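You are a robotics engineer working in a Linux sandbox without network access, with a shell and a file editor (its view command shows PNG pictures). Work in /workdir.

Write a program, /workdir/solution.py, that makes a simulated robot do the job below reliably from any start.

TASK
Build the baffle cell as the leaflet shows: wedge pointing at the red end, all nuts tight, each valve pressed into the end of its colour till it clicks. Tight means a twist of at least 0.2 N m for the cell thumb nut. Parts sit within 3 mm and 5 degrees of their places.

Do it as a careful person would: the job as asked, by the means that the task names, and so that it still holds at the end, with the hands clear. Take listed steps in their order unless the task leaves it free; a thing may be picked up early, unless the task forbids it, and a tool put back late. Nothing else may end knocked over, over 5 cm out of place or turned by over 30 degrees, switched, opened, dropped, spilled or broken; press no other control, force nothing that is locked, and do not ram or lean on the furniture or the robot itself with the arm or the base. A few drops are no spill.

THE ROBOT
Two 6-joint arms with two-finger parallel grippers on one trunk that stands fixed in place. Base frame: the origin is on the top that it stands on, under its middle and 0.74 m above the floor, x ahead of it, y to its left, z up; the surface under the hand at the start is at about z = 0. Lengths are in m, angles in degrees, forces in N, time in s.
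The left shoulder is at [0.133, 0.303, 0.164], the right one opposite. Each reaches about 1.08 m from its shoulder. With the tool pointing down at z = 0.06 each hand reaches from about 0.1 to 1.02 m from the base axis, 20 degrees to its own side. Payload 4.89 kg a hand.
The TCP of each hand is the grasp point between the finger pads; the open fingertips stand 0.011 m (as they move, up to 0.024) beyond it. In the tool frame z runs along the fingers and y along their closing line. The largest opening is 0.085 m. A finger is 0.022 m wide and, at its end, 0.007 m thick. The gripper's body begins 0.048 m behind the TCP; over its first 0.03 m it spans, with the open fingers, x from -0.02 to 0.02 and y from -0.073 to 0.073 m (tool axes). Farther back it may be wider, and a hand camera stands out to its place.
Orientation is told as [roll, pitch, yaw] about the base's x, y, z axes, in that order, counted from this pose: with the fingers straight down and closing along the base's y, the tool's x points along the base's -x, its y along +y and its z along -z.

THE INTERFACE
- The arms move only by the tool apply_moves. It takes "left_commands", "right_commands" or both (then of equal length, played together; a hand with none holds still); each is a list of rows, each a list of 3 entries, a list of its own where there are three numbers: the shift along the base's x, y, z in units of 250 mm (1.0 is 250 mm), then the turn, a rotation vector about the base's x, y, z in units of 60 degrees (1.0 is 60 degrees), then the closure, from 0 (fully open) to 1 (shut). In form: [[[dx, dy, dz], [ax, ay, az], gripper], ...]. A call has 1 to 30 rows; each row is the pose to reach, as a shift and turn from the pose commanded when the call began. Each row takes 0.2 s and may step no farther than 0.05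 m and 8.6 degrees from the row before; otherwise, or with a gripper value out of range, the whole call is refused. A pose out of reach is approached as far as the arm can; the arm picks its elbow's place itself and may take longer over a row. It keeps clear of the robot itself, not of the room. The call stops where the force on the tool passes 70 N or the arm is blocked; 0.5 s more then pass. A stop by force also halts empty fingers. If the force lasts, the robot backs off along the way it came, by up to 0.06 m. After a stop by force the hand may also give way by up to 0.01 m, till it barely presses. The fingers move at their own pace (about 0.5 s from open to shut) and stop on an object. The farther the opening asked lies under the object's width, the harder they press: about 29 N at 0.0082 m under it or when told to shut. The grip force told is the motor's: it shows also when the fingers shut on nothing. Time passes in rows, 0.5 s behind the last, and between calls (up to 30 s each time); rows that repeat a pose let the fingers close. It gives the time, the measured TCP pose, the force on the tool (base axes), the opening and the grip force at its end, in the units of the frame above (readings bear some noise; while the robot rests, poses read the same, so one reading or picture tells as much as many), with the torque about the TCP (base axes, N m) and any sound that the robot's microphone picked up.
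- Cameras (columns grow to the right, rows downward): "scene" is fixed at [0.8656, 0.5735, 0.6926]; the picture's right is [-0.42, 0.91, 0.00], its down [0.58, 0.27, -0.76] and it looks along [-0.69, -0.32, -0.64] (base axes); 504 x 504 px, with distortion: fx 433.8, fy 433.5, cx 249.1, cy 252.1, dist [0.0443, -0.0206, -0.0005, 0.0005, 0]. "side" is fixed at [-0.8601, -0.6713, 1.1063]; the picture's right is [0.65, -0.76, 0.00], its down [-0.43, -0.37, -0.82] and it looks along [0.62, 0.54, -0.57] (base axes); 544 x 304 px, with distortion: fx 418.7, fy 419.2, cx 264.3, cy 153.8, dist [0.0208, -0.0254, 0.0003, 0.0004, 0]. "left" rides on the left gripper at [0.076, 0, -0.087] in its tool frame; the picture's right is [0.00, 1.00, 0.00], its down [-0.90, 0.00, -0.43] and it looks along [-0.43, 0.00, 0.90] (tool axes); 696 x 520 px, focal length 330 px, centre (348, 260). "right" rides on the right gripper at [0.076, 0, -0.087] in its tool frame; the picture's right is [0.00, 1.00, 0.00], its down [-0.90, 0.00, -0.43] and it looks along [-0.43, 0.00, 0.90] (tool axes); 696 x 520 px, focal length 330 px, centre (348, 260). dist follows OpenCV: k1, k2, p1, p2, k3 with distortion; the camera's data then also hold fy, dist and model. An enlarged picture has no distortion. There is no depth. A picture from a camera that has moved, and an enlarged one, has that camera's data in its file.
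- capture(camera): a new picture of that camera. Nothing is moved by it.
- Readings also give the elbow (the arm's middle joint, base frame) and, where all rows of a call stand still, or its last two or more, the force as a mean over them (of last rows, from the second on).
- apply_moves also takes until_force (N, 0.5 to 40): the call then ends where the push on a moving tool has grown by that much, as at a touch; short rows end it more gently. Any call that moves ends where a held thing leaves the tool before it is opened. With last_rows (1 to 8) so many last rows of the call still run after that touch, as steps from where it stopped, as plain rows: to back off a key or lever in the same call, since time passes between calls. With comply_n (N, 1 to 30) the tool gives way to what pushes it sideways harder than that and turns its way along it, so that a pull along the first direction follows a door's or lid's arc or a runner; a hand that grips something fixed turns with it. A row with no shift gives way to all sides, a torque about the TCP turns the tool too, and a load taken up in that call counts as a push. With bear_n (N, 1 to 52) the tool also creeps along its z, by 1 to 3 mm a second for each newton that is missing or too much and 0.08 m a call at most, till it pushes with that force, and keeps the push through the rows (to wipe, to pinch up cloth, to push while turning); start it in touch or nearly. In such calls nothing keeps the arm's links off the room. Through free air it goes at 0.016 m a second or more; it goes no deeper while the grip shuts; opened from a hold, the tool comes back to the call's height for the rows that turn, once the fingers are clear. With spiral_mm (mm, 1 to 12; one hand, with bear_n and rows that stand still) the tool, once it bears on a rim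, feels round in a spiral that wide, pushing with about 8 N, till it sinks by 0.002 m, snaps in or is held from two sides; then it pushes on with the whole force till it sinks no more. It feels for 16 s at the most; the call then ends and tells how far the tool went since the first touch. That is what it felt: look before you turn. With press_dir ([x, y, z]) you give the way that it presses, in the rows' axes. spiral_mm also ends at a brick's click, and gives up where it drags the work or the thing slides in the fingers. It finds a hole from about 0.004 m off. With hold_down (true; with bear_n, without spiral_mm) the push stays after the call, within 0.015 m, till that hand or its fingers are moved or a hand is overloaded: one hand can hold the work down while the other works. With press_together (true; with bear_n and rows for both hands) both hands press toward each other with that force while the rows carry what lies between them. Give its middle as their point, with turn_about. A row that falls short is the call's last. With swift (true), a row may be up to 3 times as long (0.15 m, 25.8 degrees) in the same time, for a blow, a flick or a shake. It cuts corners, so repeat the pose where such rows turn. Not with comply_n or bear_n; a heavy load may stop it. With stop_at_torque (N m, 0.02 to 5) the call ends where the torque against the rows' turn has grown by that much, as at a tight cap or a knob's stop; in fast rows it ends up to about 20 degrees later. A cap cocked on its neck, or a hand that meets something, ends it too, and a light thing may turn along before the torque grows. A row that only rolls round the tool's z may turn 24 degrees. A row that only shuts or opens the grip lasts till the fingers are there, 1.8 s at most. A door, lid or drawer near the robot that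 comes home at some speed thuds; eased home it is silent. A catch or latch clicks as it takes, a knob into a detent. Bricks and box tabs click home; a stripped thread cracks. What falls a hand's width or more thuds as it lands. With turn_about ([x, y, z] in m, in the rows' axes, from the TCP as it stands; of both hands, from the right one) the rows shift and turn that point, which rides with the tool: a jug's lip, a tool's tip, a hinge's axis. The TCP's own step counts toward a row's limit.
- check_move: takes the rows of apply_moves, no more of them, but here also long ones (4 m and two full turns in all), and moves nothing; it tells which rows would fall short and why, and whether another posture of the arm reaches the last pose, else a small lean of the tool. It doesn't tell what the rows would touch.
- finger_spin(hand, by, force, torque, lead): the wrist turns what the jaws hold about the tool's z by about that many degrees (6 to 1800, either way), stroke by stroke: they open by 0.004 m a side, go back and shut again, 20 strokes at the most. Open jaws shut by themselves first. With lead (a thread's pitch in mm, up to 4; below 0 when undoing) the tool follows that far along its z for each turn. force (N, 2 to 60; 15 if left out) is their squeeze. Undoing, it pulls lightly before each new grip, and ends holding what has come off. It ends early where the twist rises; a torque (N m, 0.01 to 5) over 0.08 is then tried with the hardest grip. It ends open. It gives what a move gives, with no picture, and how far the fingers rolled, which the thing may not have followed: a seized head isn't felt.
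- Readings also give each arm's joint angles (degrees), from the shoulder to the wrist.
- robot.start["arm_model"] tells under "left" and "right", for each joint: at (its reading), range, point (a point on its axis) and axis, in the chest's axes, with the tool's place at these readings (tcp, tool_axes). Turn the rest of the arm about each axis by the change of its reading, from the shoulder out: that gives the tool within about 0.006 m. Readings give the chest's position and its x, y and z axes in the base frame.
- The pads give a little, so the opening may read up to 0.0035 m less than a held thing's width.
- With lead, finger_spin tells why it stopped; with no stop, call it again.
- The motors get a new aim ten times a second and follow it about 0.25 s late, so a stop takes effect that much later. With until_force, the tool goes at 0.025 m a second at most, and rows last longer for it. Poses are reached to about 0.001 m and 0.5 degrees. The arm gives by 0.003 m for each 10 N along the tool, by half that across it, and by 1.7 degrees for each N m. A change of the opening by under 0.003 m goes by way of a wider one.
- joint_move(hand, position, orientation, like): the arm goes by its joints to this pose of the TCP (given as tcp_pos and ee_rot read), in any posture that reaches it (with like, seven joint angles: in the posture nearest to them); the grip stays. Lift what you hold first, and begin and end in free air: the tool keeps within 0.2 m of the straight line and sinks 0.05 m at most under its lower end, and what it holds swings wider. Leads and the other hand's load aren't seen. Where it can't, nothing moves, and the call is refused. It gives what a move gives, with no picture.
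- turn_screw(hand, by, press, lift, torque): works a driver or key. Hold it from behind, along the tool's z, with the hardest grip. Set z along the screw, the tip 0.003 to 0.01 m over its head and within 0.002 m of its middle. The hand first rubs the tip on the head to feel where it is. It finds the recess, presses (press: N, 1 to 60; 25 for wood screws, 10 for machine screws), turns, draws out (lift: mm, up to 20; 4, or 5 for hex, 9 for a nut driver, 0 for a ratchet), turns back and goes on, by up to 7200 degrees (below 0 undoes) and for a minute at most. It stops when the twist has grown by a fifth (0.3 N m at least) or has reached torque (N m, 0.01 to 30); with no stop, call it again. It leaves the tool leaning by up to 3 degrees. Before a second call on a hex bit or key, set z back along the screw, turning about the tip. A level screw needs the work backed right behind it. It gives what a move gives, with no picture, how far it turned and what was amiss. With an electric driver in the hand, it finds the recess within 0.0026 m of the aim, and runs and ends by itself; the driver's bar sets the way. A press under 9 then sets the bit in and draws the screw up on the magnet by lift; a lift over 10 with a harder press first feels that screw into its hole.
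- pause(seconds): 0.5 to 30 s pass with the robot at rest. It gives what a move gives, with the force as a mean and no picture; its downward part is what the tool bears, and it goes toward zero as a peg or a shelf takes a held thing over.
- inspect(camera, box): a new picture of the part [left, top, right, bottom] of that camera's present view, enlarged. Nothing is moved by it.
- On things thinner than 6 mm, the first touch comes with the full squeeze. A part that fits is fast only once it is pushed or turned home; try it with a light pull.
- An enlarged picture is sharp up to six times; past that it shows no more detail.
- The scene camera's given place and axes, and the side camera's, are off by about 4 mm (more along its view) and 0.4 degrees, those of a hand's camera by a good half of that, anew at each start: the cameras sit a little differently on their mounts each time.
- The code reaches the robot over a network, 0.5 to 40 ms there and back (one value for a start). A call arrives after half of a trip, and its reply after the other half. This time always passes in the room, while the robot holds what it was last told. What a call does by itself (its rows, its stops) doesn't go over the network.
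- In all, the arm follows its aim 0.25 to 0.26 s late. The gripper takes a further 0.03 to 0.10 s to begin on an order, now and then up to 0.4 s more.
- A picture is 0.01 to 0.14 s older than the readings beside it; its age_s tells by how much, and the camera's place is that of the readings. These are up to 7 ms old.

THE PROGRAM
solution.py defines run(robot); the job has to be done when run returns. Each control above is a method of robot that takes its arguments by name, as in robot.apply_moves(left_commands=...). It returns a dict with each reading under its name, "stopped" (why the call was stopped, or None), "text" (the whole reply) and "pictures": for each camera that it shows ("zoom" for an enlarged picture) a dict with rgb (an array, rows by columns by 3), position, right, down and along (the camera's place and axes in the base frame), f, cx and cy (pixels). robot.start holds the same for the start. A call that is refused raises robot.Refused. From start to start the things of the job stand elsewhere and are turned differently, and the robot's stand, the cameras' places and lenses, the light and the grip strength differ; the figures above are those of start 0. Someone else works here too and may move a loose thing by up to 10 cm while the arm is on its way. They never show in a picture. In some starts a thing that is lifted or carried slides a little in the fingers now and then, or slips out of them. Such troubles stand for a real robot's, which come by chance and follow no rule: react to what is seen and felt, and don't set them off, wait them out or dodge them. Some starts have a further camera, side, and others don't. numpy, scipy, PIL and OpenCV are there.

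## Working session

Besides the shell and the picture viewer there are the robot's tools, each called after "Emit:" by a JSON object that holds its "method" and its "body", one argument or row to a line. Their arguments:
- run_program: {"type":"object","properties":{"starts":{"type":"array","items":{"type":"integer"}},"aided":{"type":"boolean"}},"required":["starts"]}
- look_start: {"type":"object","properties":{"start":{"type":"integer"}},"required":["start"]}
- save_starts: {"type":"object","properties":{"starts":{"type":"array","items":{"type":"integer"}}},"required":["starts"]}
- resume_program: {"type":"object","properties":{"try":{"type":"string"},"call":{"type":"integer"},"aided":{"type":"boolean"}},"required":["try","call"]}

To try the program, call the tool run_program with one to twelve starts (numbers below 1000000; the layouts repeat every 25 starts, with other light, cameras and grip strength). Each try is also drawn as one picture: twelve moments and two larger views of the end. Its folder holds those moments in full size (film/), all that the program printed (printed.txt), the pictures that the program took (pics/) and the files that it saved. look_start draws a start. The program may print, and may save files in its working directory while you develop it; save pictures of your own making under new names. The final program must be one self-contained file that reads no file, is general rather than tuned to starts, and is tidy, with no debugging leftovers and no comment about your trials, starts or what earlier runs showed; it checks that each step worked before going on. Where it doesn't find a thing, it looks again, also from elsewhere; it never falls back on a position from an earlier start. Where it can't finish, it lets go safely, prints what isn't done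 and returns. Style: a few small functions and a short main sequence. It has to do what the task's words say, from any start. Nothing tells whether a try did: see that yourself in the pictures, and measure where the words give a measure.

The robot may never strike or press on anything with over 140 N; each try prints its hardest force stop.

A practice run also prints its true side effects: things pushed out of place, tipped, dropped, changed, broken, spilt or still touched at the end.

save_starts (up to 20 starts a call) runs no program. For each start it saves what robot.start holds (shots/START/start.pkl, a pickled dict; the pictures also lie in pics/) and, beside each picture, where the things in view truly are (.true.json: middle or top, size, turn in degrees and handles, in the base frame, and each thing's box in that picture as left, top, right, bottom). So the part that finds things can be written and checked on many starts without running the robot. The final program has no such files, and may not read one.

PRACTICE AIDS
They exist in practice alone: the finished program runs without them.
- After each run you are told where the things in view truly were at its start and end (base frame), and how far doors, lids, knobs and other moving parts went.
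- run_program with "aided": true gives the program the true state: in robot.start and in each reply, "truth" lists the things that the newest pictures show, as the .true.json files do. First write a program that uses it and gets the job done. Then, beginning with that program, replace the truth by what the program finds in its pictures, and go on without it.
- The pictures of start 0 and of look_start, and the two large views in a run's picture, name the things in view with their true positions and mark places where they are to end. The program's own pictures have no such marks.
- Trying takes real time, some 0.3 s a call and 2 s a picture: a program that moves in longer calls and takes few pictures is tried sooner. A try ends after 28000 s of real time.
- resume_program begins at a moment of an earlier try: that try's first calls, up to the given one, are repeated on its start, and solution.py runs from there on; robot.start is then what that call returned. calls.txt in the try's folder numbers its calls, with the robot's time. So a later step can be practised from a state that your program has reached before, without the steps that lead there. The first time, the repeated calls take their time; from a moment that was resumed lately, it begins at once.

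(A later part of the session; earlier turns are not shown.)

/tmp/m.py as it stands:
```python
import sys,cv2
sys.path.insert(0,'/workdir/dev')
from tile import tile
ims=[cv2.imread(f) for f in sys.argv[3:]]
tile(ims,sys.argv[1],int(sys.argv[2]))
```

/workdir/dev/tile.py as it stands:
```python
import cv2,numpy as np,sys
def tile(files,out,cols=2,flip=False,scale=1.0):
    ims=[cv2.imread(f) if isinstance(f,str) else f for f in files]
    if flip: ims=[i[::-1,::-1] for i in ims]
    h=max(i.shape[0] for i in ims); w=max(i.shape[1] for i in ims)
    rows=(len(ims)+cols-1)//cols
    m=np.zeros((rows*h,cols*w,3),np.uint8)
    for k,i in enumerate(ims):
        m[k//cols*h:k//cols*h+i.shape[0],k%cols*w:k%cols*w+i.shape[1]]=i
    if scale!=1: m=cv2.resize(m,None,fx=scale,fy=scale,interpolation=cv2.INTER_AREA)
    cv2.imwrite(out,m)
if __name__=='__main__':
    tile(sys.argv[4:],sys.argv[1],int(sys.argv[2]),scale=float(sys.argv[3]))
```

```bash
cd /workdir; cmp solution.py sol_027.py && echo same; for d in runs/027_start30* runs/028_start30*; do cmp -s solution.py $d/solution.py || echo differs $d; done
cat > /tmp/chk.py <<'E'
import numpy as np
# base, wedge, diamond, bar, strip, strip, window, 4 nuts, red, blue : (x, y, z, turn)
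R={
300:[(.306,.297,.026,-91),(.307,.351,.018,-92),(.306,.297,.018,89),(.305,.245,.018,89),(.339,.296,.018,-91),(.272,.298,.018,-91),(.305,.297,.038,-91),(.274,.375,.042,0),(.337,.218,.042,0),(.271,.219,.042,0),(.34,.374,.042,0),(.313,.417,.052,-90),(.308,.177,.052,-92)],
301:[(.231,.294,.026,88),(.229,.24,.018,88),(.231,.294,.018,87),(.233,.346,.018,-92),(.265,.292,.018,88),(.199,.295,.018,88),(.231,.294,.038,-92),(.201,.373,.042,0),(.267,.371,.042,0),(.195,.217,.042,0),(.261,.215,.042,0),(.222,.174,.052,88),(.231,.414,.052,88)],
302:[(.191,.165,.026,-175),(.245,.169,.018,-175),(.191,.164,.018,-175),(.139,.16,.018,5),(.193,.132,.018,5),(.189,.197,.018,5),(.191,.165,.038,-175),(.266,.204,.042,0),(.116,.125,.042,0),(.271,.138,.042,0),(.11,.191,.042,0),(.311,.17,.052,-175),(.072,.15,.052,-174)],
303:[(.281,.096,.026,104),(.294,.043,.018,104),(.28,.095,.018,105),(.267,.146,.018,-76),(.249,.088,.018,104),(.313,.104,.018,104),(.282,.095,.038,-76),(.229,.163,.042,0),(.332,.028,.042,0),(.268,.012,.042,0),(.293,.179,.042,0),(.306,-.022,.052,105),(.246,.211,.052,104)],
304:[(.259,.03,.026,-98),(.267,.084,.018,-98),(.259,.031,.018,-98),(.251,-.021,.018,81),(.227,.035,.018,-98),(.291,.025,.018,82),(.259,.03,.038,82),(.238,.112,.042,0),(.28,-.052,.042,0),(.215,-.042,.042,0),(.303,.103,.042,0),(.281,.148,.052,-99),(.246,-.089,.052,-98)],
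305:[(.285,.314,.026,-86),(.282,.368,.018,-86),(.286,.313,.018,94),(.289,.262,.018,93),(.317,.316,.018,94),(.251,.312,.018,-86),(.285,.314,.038,-86),(.247,.389,.042,0),(.313,.394,.042,0),(.257,.234,.042,0),(.323,.238,.042,0),(.282,.434,.052,-86),(.298,.194,.052,-86)],
306:[(.298,.102,.026,-91),(.299,.156,.018,-91),(.298,.102,.018,-90),(.298,.05,.018,-91),(.266,.103,.018,89),(.331,.101,.018,-91),(.298,.102,.038,-91),(.266,.18,.042,0),(.332,.179,.042,0),(.33,.023,.042,0),(.264,.024,.042,0),(.304,.222,.052,-90),(.301,-.018,.052,-93)],
307:[(.298,.119,.026,-88),(.297,.174,.018,-88),(.298,.119,.018,-89),(.3,.067,.018,-88),(.331,.121,.018,-89),(.266,.119,.018,-88),(.299,.12,.038,-89),(.329,.198,.042,0),(.263,.196,.042,0),(.333,.042,.042,0),(.267,.04,.042,0),(.299,.24,.052,-87),(.306,-.001,.052,-89)],
308:[(.306,.291,.026,-90),(.307,.346,.018,-90),(.307,.291,.018,-90),(.306,.239,.018,-90),(.339,.291,.018,90),(.273,.292,.018,-91),(.306,.291,.038,-90),(.274,.369,.042,0),(.339,.213,.042,0),(.273,.213,.042,0),(.34,.369,.042,0),(.312,.411,.052,-91),(.311,.171,.052,-91)],
309:[(.215,.043,.026,-9),(.162,.051,.018,-8),(.216,.044,.018,-8),(.267,.036,.018,172),(.21,.01,.018,-9),(.22,.076,.018,171),(.216,.044,.038,-8),(.133,.022,.042,0),(.297,.064,.042,0),(.287,-.001,.042,0),(.143,.088,.042,0),(.097,.066,.052,-9),(.334,.03,.052,-8)]}
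for s,r in R.items():
    r=np.array(r,float);a=np.radians(r[0,3]);M=np.array([[np.cos(a),np.sin(a)],[-np.sin(a),np.cos(a)]])
    p=(r[:,:2]-r[0,:2])@M.T*1000
    t=(r[:,3]-r[0,3]+90)%180-90
    f=lambda i:'(%4.0f,%3.0f)'%tuple(p[i])
    print(s,'w',f(1),'%+.0f'%((r[1,3]-r[0,3]+180)%360-180),'d',f(2),'b',f(3),'s',f(4),f(5),'win',f(6),'red',f(11),'blue',f(12),'maxturn %.0f'%abs(t[[1,2,3,4,5,6,11,12]]).max(),'nut err %.1f'%np.linalg.norm(abs(p[7:11])-[78,33],axis=1).max())
E
python /tmp/chk.py
grep -n -i -E "click|TIGHT" solution.py | cut -c1-150
echo ---; grep -n -E "open\(|pickle|truth|imwrite|\.save\(|^import|^from|print\(" solution.py | cut -c1-140
python /tmp/m.py /tmp/ends.png 5 $(for d in runs/027_start30* runs/028_start30*; do ls $d/film/11_*; done)
```

```text
same
300 w ( -54,  0) -1 d (   0,  0) b (  52, -0) s (   0, 33) (  -0,-34) win (   0, -1) red (-120,  5) blue ( 120,  4) maxturn 1 nut err 0.9
301 w ( -54,  0) +0 d (   0,  0) b (  52, -0) s (  -1,-34) (  -0, 32) win (   0,  0) red (-120,  5) blue ( 120,  4) maxturn 1 nut err 0.4
302 w ( -54,  1) +0 d (   0,  1) b (  52,  0) s (   1, 33) (  -1,-32) win (   0,  0) red (-120,  5) blue ( 120,  5) maxturn 1 nut err 1.1
303 w ( -55,  0) +0 d (  -1,  1) b (  52,  1) s (  -0, 33) (   0,-33) win (  -1, -1) red (-121,  4) blue ( 120,  6) maxturn 1 nut err 1.3
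304 w ( -55,  0) +0 d (  -1, -0) b (  52, -1) s (  -0,-32) (   0, 32) win (   0,  0) red (-120,  5) blue ( 120,  4) maxturn 1 nut err 0.8
305 w ( -54,  1) +0 d (   1,  1) b (  52,  0) s (   0, 32) (  -0,-34) win (   0,  0) red (-120,  5) blue ( 121,  5) maxturn 1 nut err 0.6
306 w ( -54,  0) +0 d (   0,  0) b (  52,  1) s (  -0,-32) (   0, 33) win (   0,  0) red (-120,  4) blue ( 120,  5) maxturn 2 nut err 0.7
307 w ( -55,  1) +0 d (   0,  0) b (  52,  0) s (  -1, 33) (  -1,-32) win (  -1,  1) red (-121,  5) blue ( 120,  4) maxturn 1 nut err 0.7
308 w ( -55,  1) +0 d (   0,  1) b (  52, -0) s (   0, 33) (  -1,-33) win (   0,  0) red (-120,  6) blue ( 120,  5) maxturn 1 nut err 1.0
309 w ( -54, -0) +1 d (   1,  1) b (  52,  1) s (   0,-33) (  -0, 33) win (   1,  1) red (-120,  4) blue ( 120,  6) maxturn 1 nut err 0.8
1154:PLAY, TIGHT_PLAY = 0.012, 0.005                    # how much wider than a part the fingers come to it
1328:    for play in PLAY, TIGHT_PLAY:
1520:THREAD_PITCH, THREAD_LENGTH, TIGHT = 1.25, 7, 0.3  # mm, mm, N m
1565:    """Lower the held part onto its goal, pushing harder while it stops short; a valve until it clicks.
1570:    clicks = arm.held.kind in VALVES
1571:    for force in (5, 10, 16, 24) if clicks else (5, 10, 16):
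1573:        if not (clicks and "snap" in arm.sounds):
1579:        if "snap" in arm.sounds if clicks else height_over(arm, goal) < 1.5 * MM:
1582:    return not clicks and height_over(arm, goal) < entry / 2
1625:        if seats and (part.seat is not None or part.kind not in VALVES):  # a valve must have been heard to click
1633:def tighten(bench, step):
1634:    """Run a nut down its stud until it is tight, and see that it lies on the window."""
1644:        reply = arm.read(bench.robot.finger_spin(hand=arm.name, by=1080, force=15, torque=TIGHT, lead=THREAD_PITCH))
1653:        raise Setback("a thumb nut is not tight")
1677:                persist(bench, tighten, steps[0])
---
5:import functools
6:import itertools
7:from contextlib import suppress
8:from dataclasses import dataclass
10:import cv2
11:import numpy as np
12:from scipy.spatial.distance import cdist
13:from scipy.spatial.transform import Rotation
1665:            print(f"Setback: {setback}.")
1679:        print("The baffle cell is built.")
1681:        print(f"Stopped: {setback}. Not done: {', '.join(step.kind.name for step in steps)}.")
```

View /workdir/runs/028_start305/film.png

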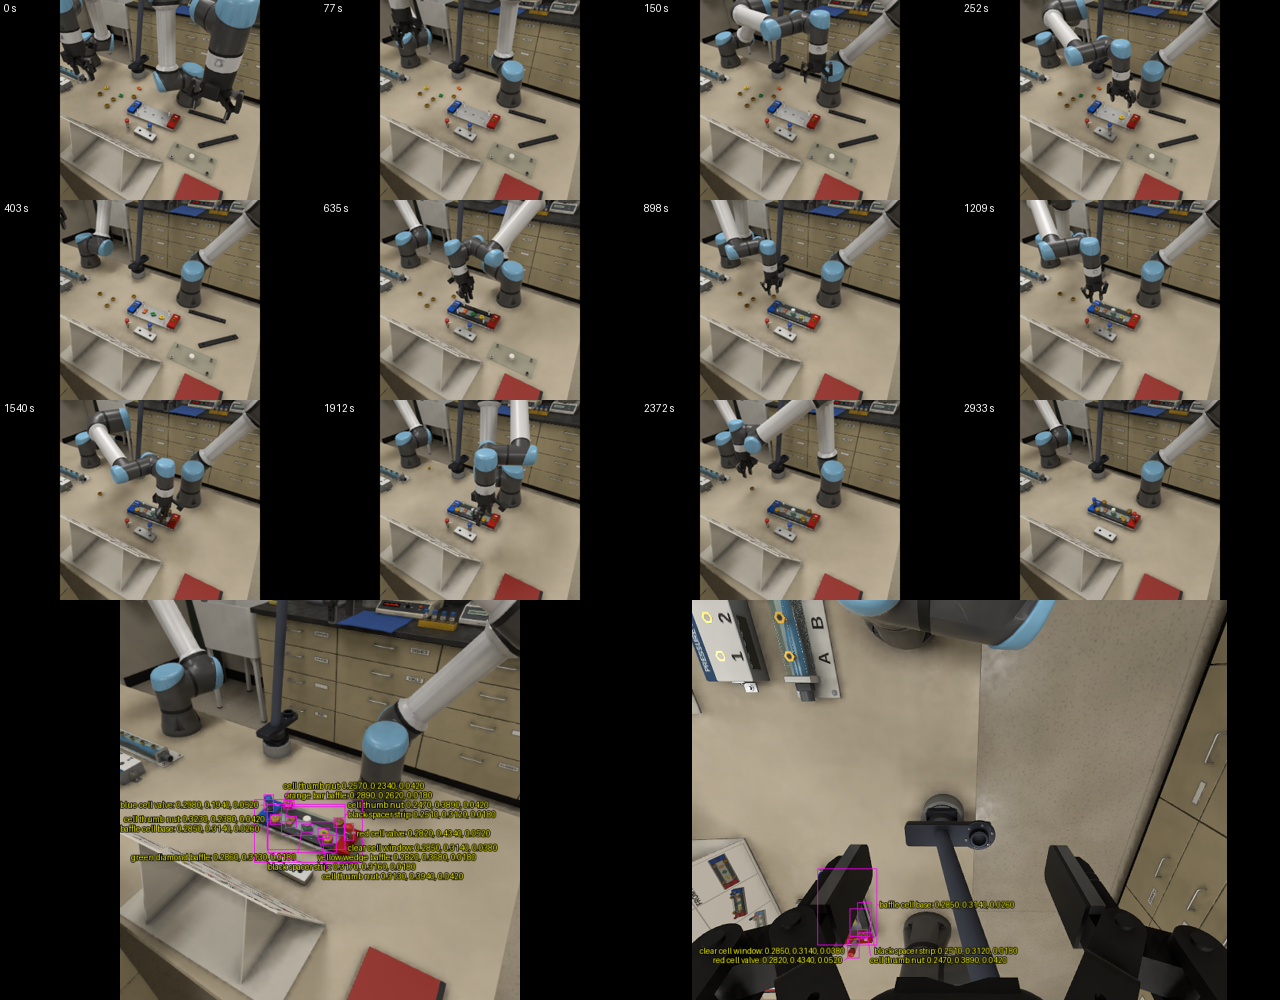

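```bash
cd /workdir; sed -n 1560,1685p solution.py; echo; for d in runs/027_start30* runs/028_start30*; do echo $d $(grep -c finger_spin $d/calls.txt); done; grep -n finger_spin runs/027_start301/calls.txt
```

```text
    arm.aim(holding_at(arm, goal, entry + 0.003))
    return goal


def lower(arm, goal, entry):
    """Lower the held part onto its goal, pushing harder while it stops short; a valve until it clicks.

    Where it rests on the entry, it feels round for the way in. Tells whether it is home.
    """
    arm.sounds, above = "", holding_at(arm, goal, height_over(arm, goal))
    clicks = arm.held.kind in VALVES
    for force in (5, 10, 16, 24) if clicks else (5, 10, 16):
        arm.feel(moved(above, -(height_over(arm, goal) + MM + GIVE * force) * UP), force)
        if not (clicks and "snap" in arm.sounds):
            check_hold(arm)
        if height_over(arm, goal) > entry - 0.003:
            arm.bear_down(8, spiral_mm=3)
            if height_over(arm, goal) > entry - 0.002:
                return False
        if "snap" in arm.sounds if clicks else height_over(arm, goal) < 1.5 * MM:
            return True
        above = arm.pose
    return not clicks and height_over(arm, goal) < entry / 2


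def insert(bench, arm, seat, entry):
    """Put the held part into its seat and let go of it."""
    for _ in range(3):
        goal = present(bench, arm, seat, entry)
        if lower(arm, goal, entry):
            arm.held.seat = seat
            return let_go(arm)
        arm.ease()
        if arm.feel(moved(arm.pose, (entry + 0.02 - height_over(arm, goal)) * UP), 12):
            break
        examine(bench, bench.cell, [arm])
    raise Setback(f"the {arm.held.kind.name} does not go into its place")


def bring(bench, part, step):
    """Take a loose part to its seat if a hand can, and else to a handier place."""
    goals = alike_poses(part.kind, bench.cell.pose @ step.seat)
    plan = choose(bench, part, goals, [side_grips(part.kind, part.kind.grips, leans) for leans in LEANS])
    if plan:
        take(bench, part, *plan)
        insert(bench, plan[0].arm, inverse(bench.cell.pose) @ plan[0].goal, step.entry)
        examine(bench, bench.cell)
    elif plan := choose_detour(bench, part, goals):
        take(bench, part, *plan)
        set_down(bench, plan[0].arm, plan[0].goal)
    else:
        push(bench, part)


def fit_part(bench, step):
    """Bring the nearest part of a step's kind to its place, until a look shows that it sits right."""
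    if step.part not in bench.things:
        parts = bench.loose(step.kind)
        if not parts:
            raise Lost(f"no {step.kind.name} is to be seen")
        step.part = min(parts, key=lambda part: gap(part.pose, bench.cell.pose @ step.seat)[0])
    part = step.part
    for _ in range(8):
        examine(bench, part)
        seats = [seat for seat in alike_poses(part.kind, step.seat) if sits_at(part, bench.cell.pose @ seat)]
        if seats and (part.seat is not None or part.kind not in VALVES):  # a valve must have been heard to click
            part.seat = seats[0]
            return
        part.seat = None
        bring(bench, part, step)
    raise Setback(f"the {part.kind.name} does not sit right")


def tighten(bench, step):
    """Run a nut down its stud until it is tight, and see that it lies on the window."""
    nut = step.part
    examine(bench, nut)
    arm, grip = choose_spin(bench, nut)
    bench.park(bench.other(arm))
    arm.set_opening(0.027 + PLAY)
    bench.travel(arm, drawn_back(nut.pose @ grip))
    come_down(bench, arm, nut, grip)
    confirm(bench, arm, nut)
    for _ in range(5):
        reply = arm.read(bench.robot.finger_spin(hand=arm.name, by=1080, force=15, torque=TIGHT, lead=THREAD_PITCH))
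        if reply["stopped"]:
            break
    arm.closure = 1 - arm.width / FULL_OPENING
    arm.follow([moved(arm.pose, HOVER * UP)], step=0.015)
    nut.seat = moved(step.seat, -THREAD_LENGTH * MM * UP)
    examine(bench, bench.cell)
    examine(bench, nut)
    if "torque asked" not in (reply["stopped"] or "") or not sits_at(nut, bench.cell.pose @ nut.seat):
        raise Setback("a thumb nut is not tight")


def persist(bench, action, step):
    """Do an action. After a setback, free the hands, look everything over anew and try again."""
    for attempt in range(ATTEMPTS):
        try:
            if attempt or not bench.things:
                free_hands(bench)
                survey(bench, attempt, step.part)
            return action(bench, step)
        except (Setback, bench.robot.Refused) as setback:
            print(f"Setback: {setback}.")
    raise Setback(f"the {step.kind.name} could not be fitted")


def run(robot):
    bench, steps = Bench(robot), leaflet_steps()
    try:
        for arm in bench.arms:
            arm.follow([moved(arm.pose, (0.38 - arm.pose[2, 3]) * UP)])
        while steps:
            persist(bench, fit_part, steps[0])
            if steps[0].kind is NUT:
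                persist(bench, tighten, steps[0])
            steps.pop(0)
        print("The baffle cell is built.")
    except (Setback, robot.Refused) as setback:
        print(f"Stopped: {setback}. Not done: {', '.join(step.kind.name for step in steps)}.")
    with suppress(Setback, robot.Refused):
        free_hands(bench)
        for arm in bench.arms:
            bench.park(arm)

runs/027_start300 12
runs/027_start301 16
runs/027_start302 12
runs/027_start303 17
runs/027_start304 12
runs/028_start305 12
runs/028_start306 12
runs/028_start307 12
runs/028_start308 13
runs/028_start309 12
413:413 712.6 s finger_spin
414:414 781.0 s finger_spin
415:415 801.6 s finger_spin
506:506 996.1 s finger_spin
507:507 1064.0 s finger_spin
508:508 1132.2 s finger_spin
509:509 1202.1 s finger_spin
510:510 1269.4 s finger_spin
588:588 1472.8 s finger_spin
720:720 1741.3 s finger_spin
721:721 1810.5 s finger_spin
722:722 1842.5 s finger_spin
801:801 2018.3 s finger_spin
802:802 2087.6 s finger_spin
803:803 2163.2 s finger_spin
804:804 2238.2 s finger_spin
```

View /tmp/ends.png

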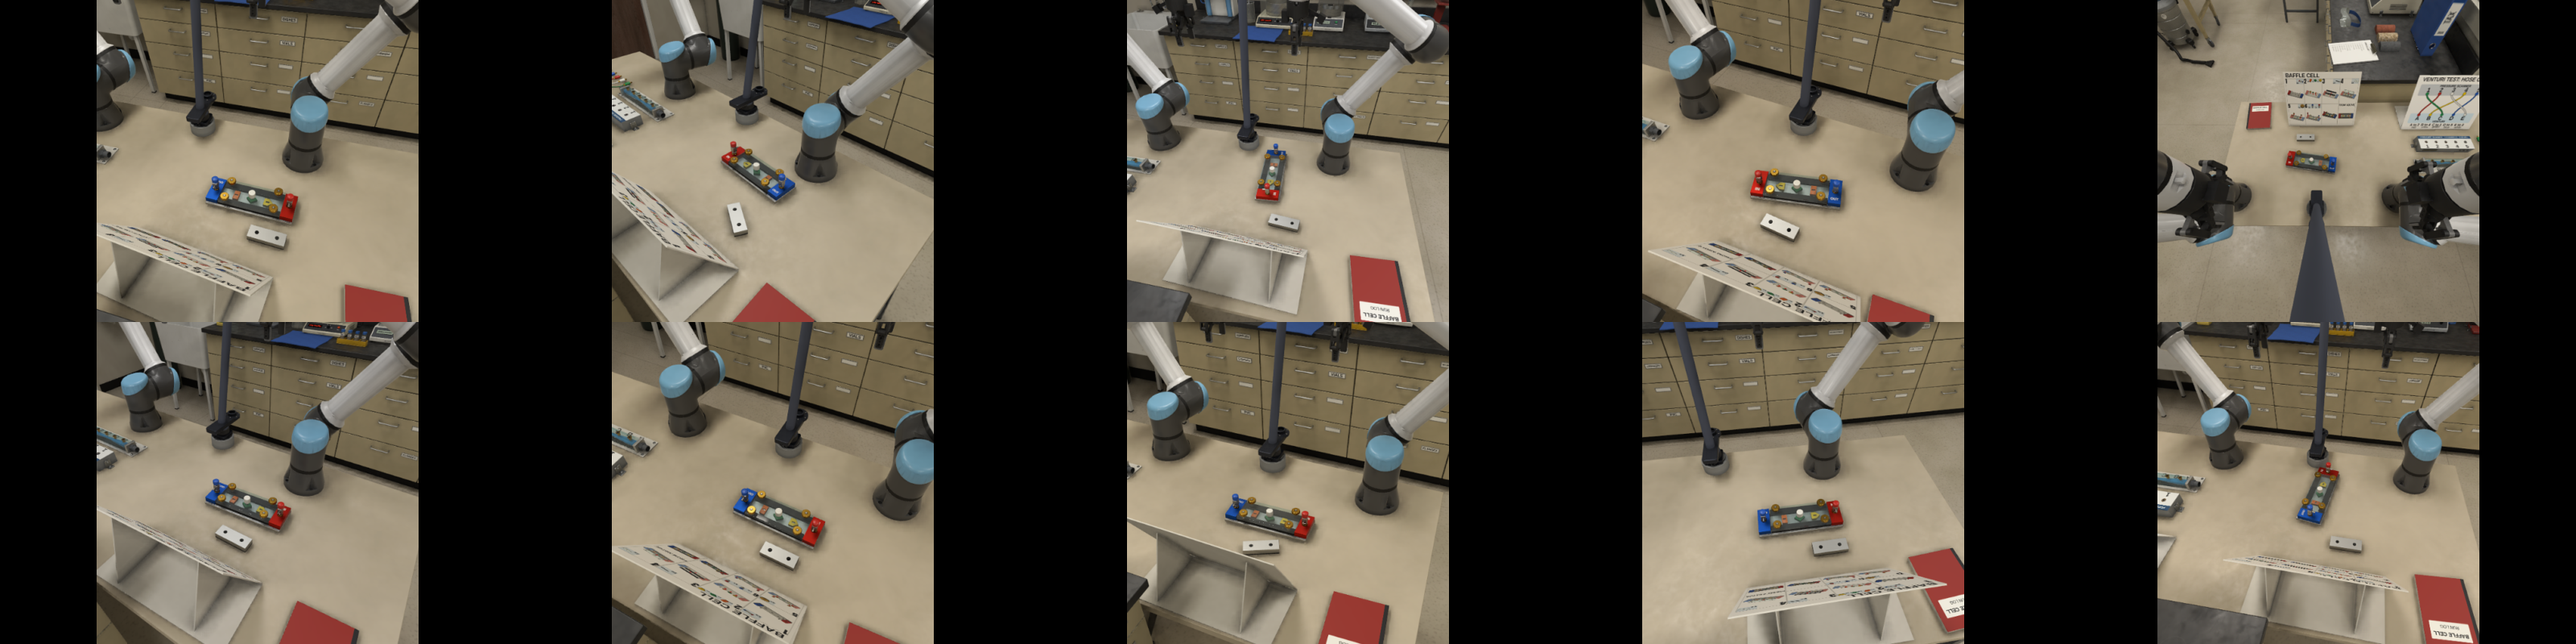

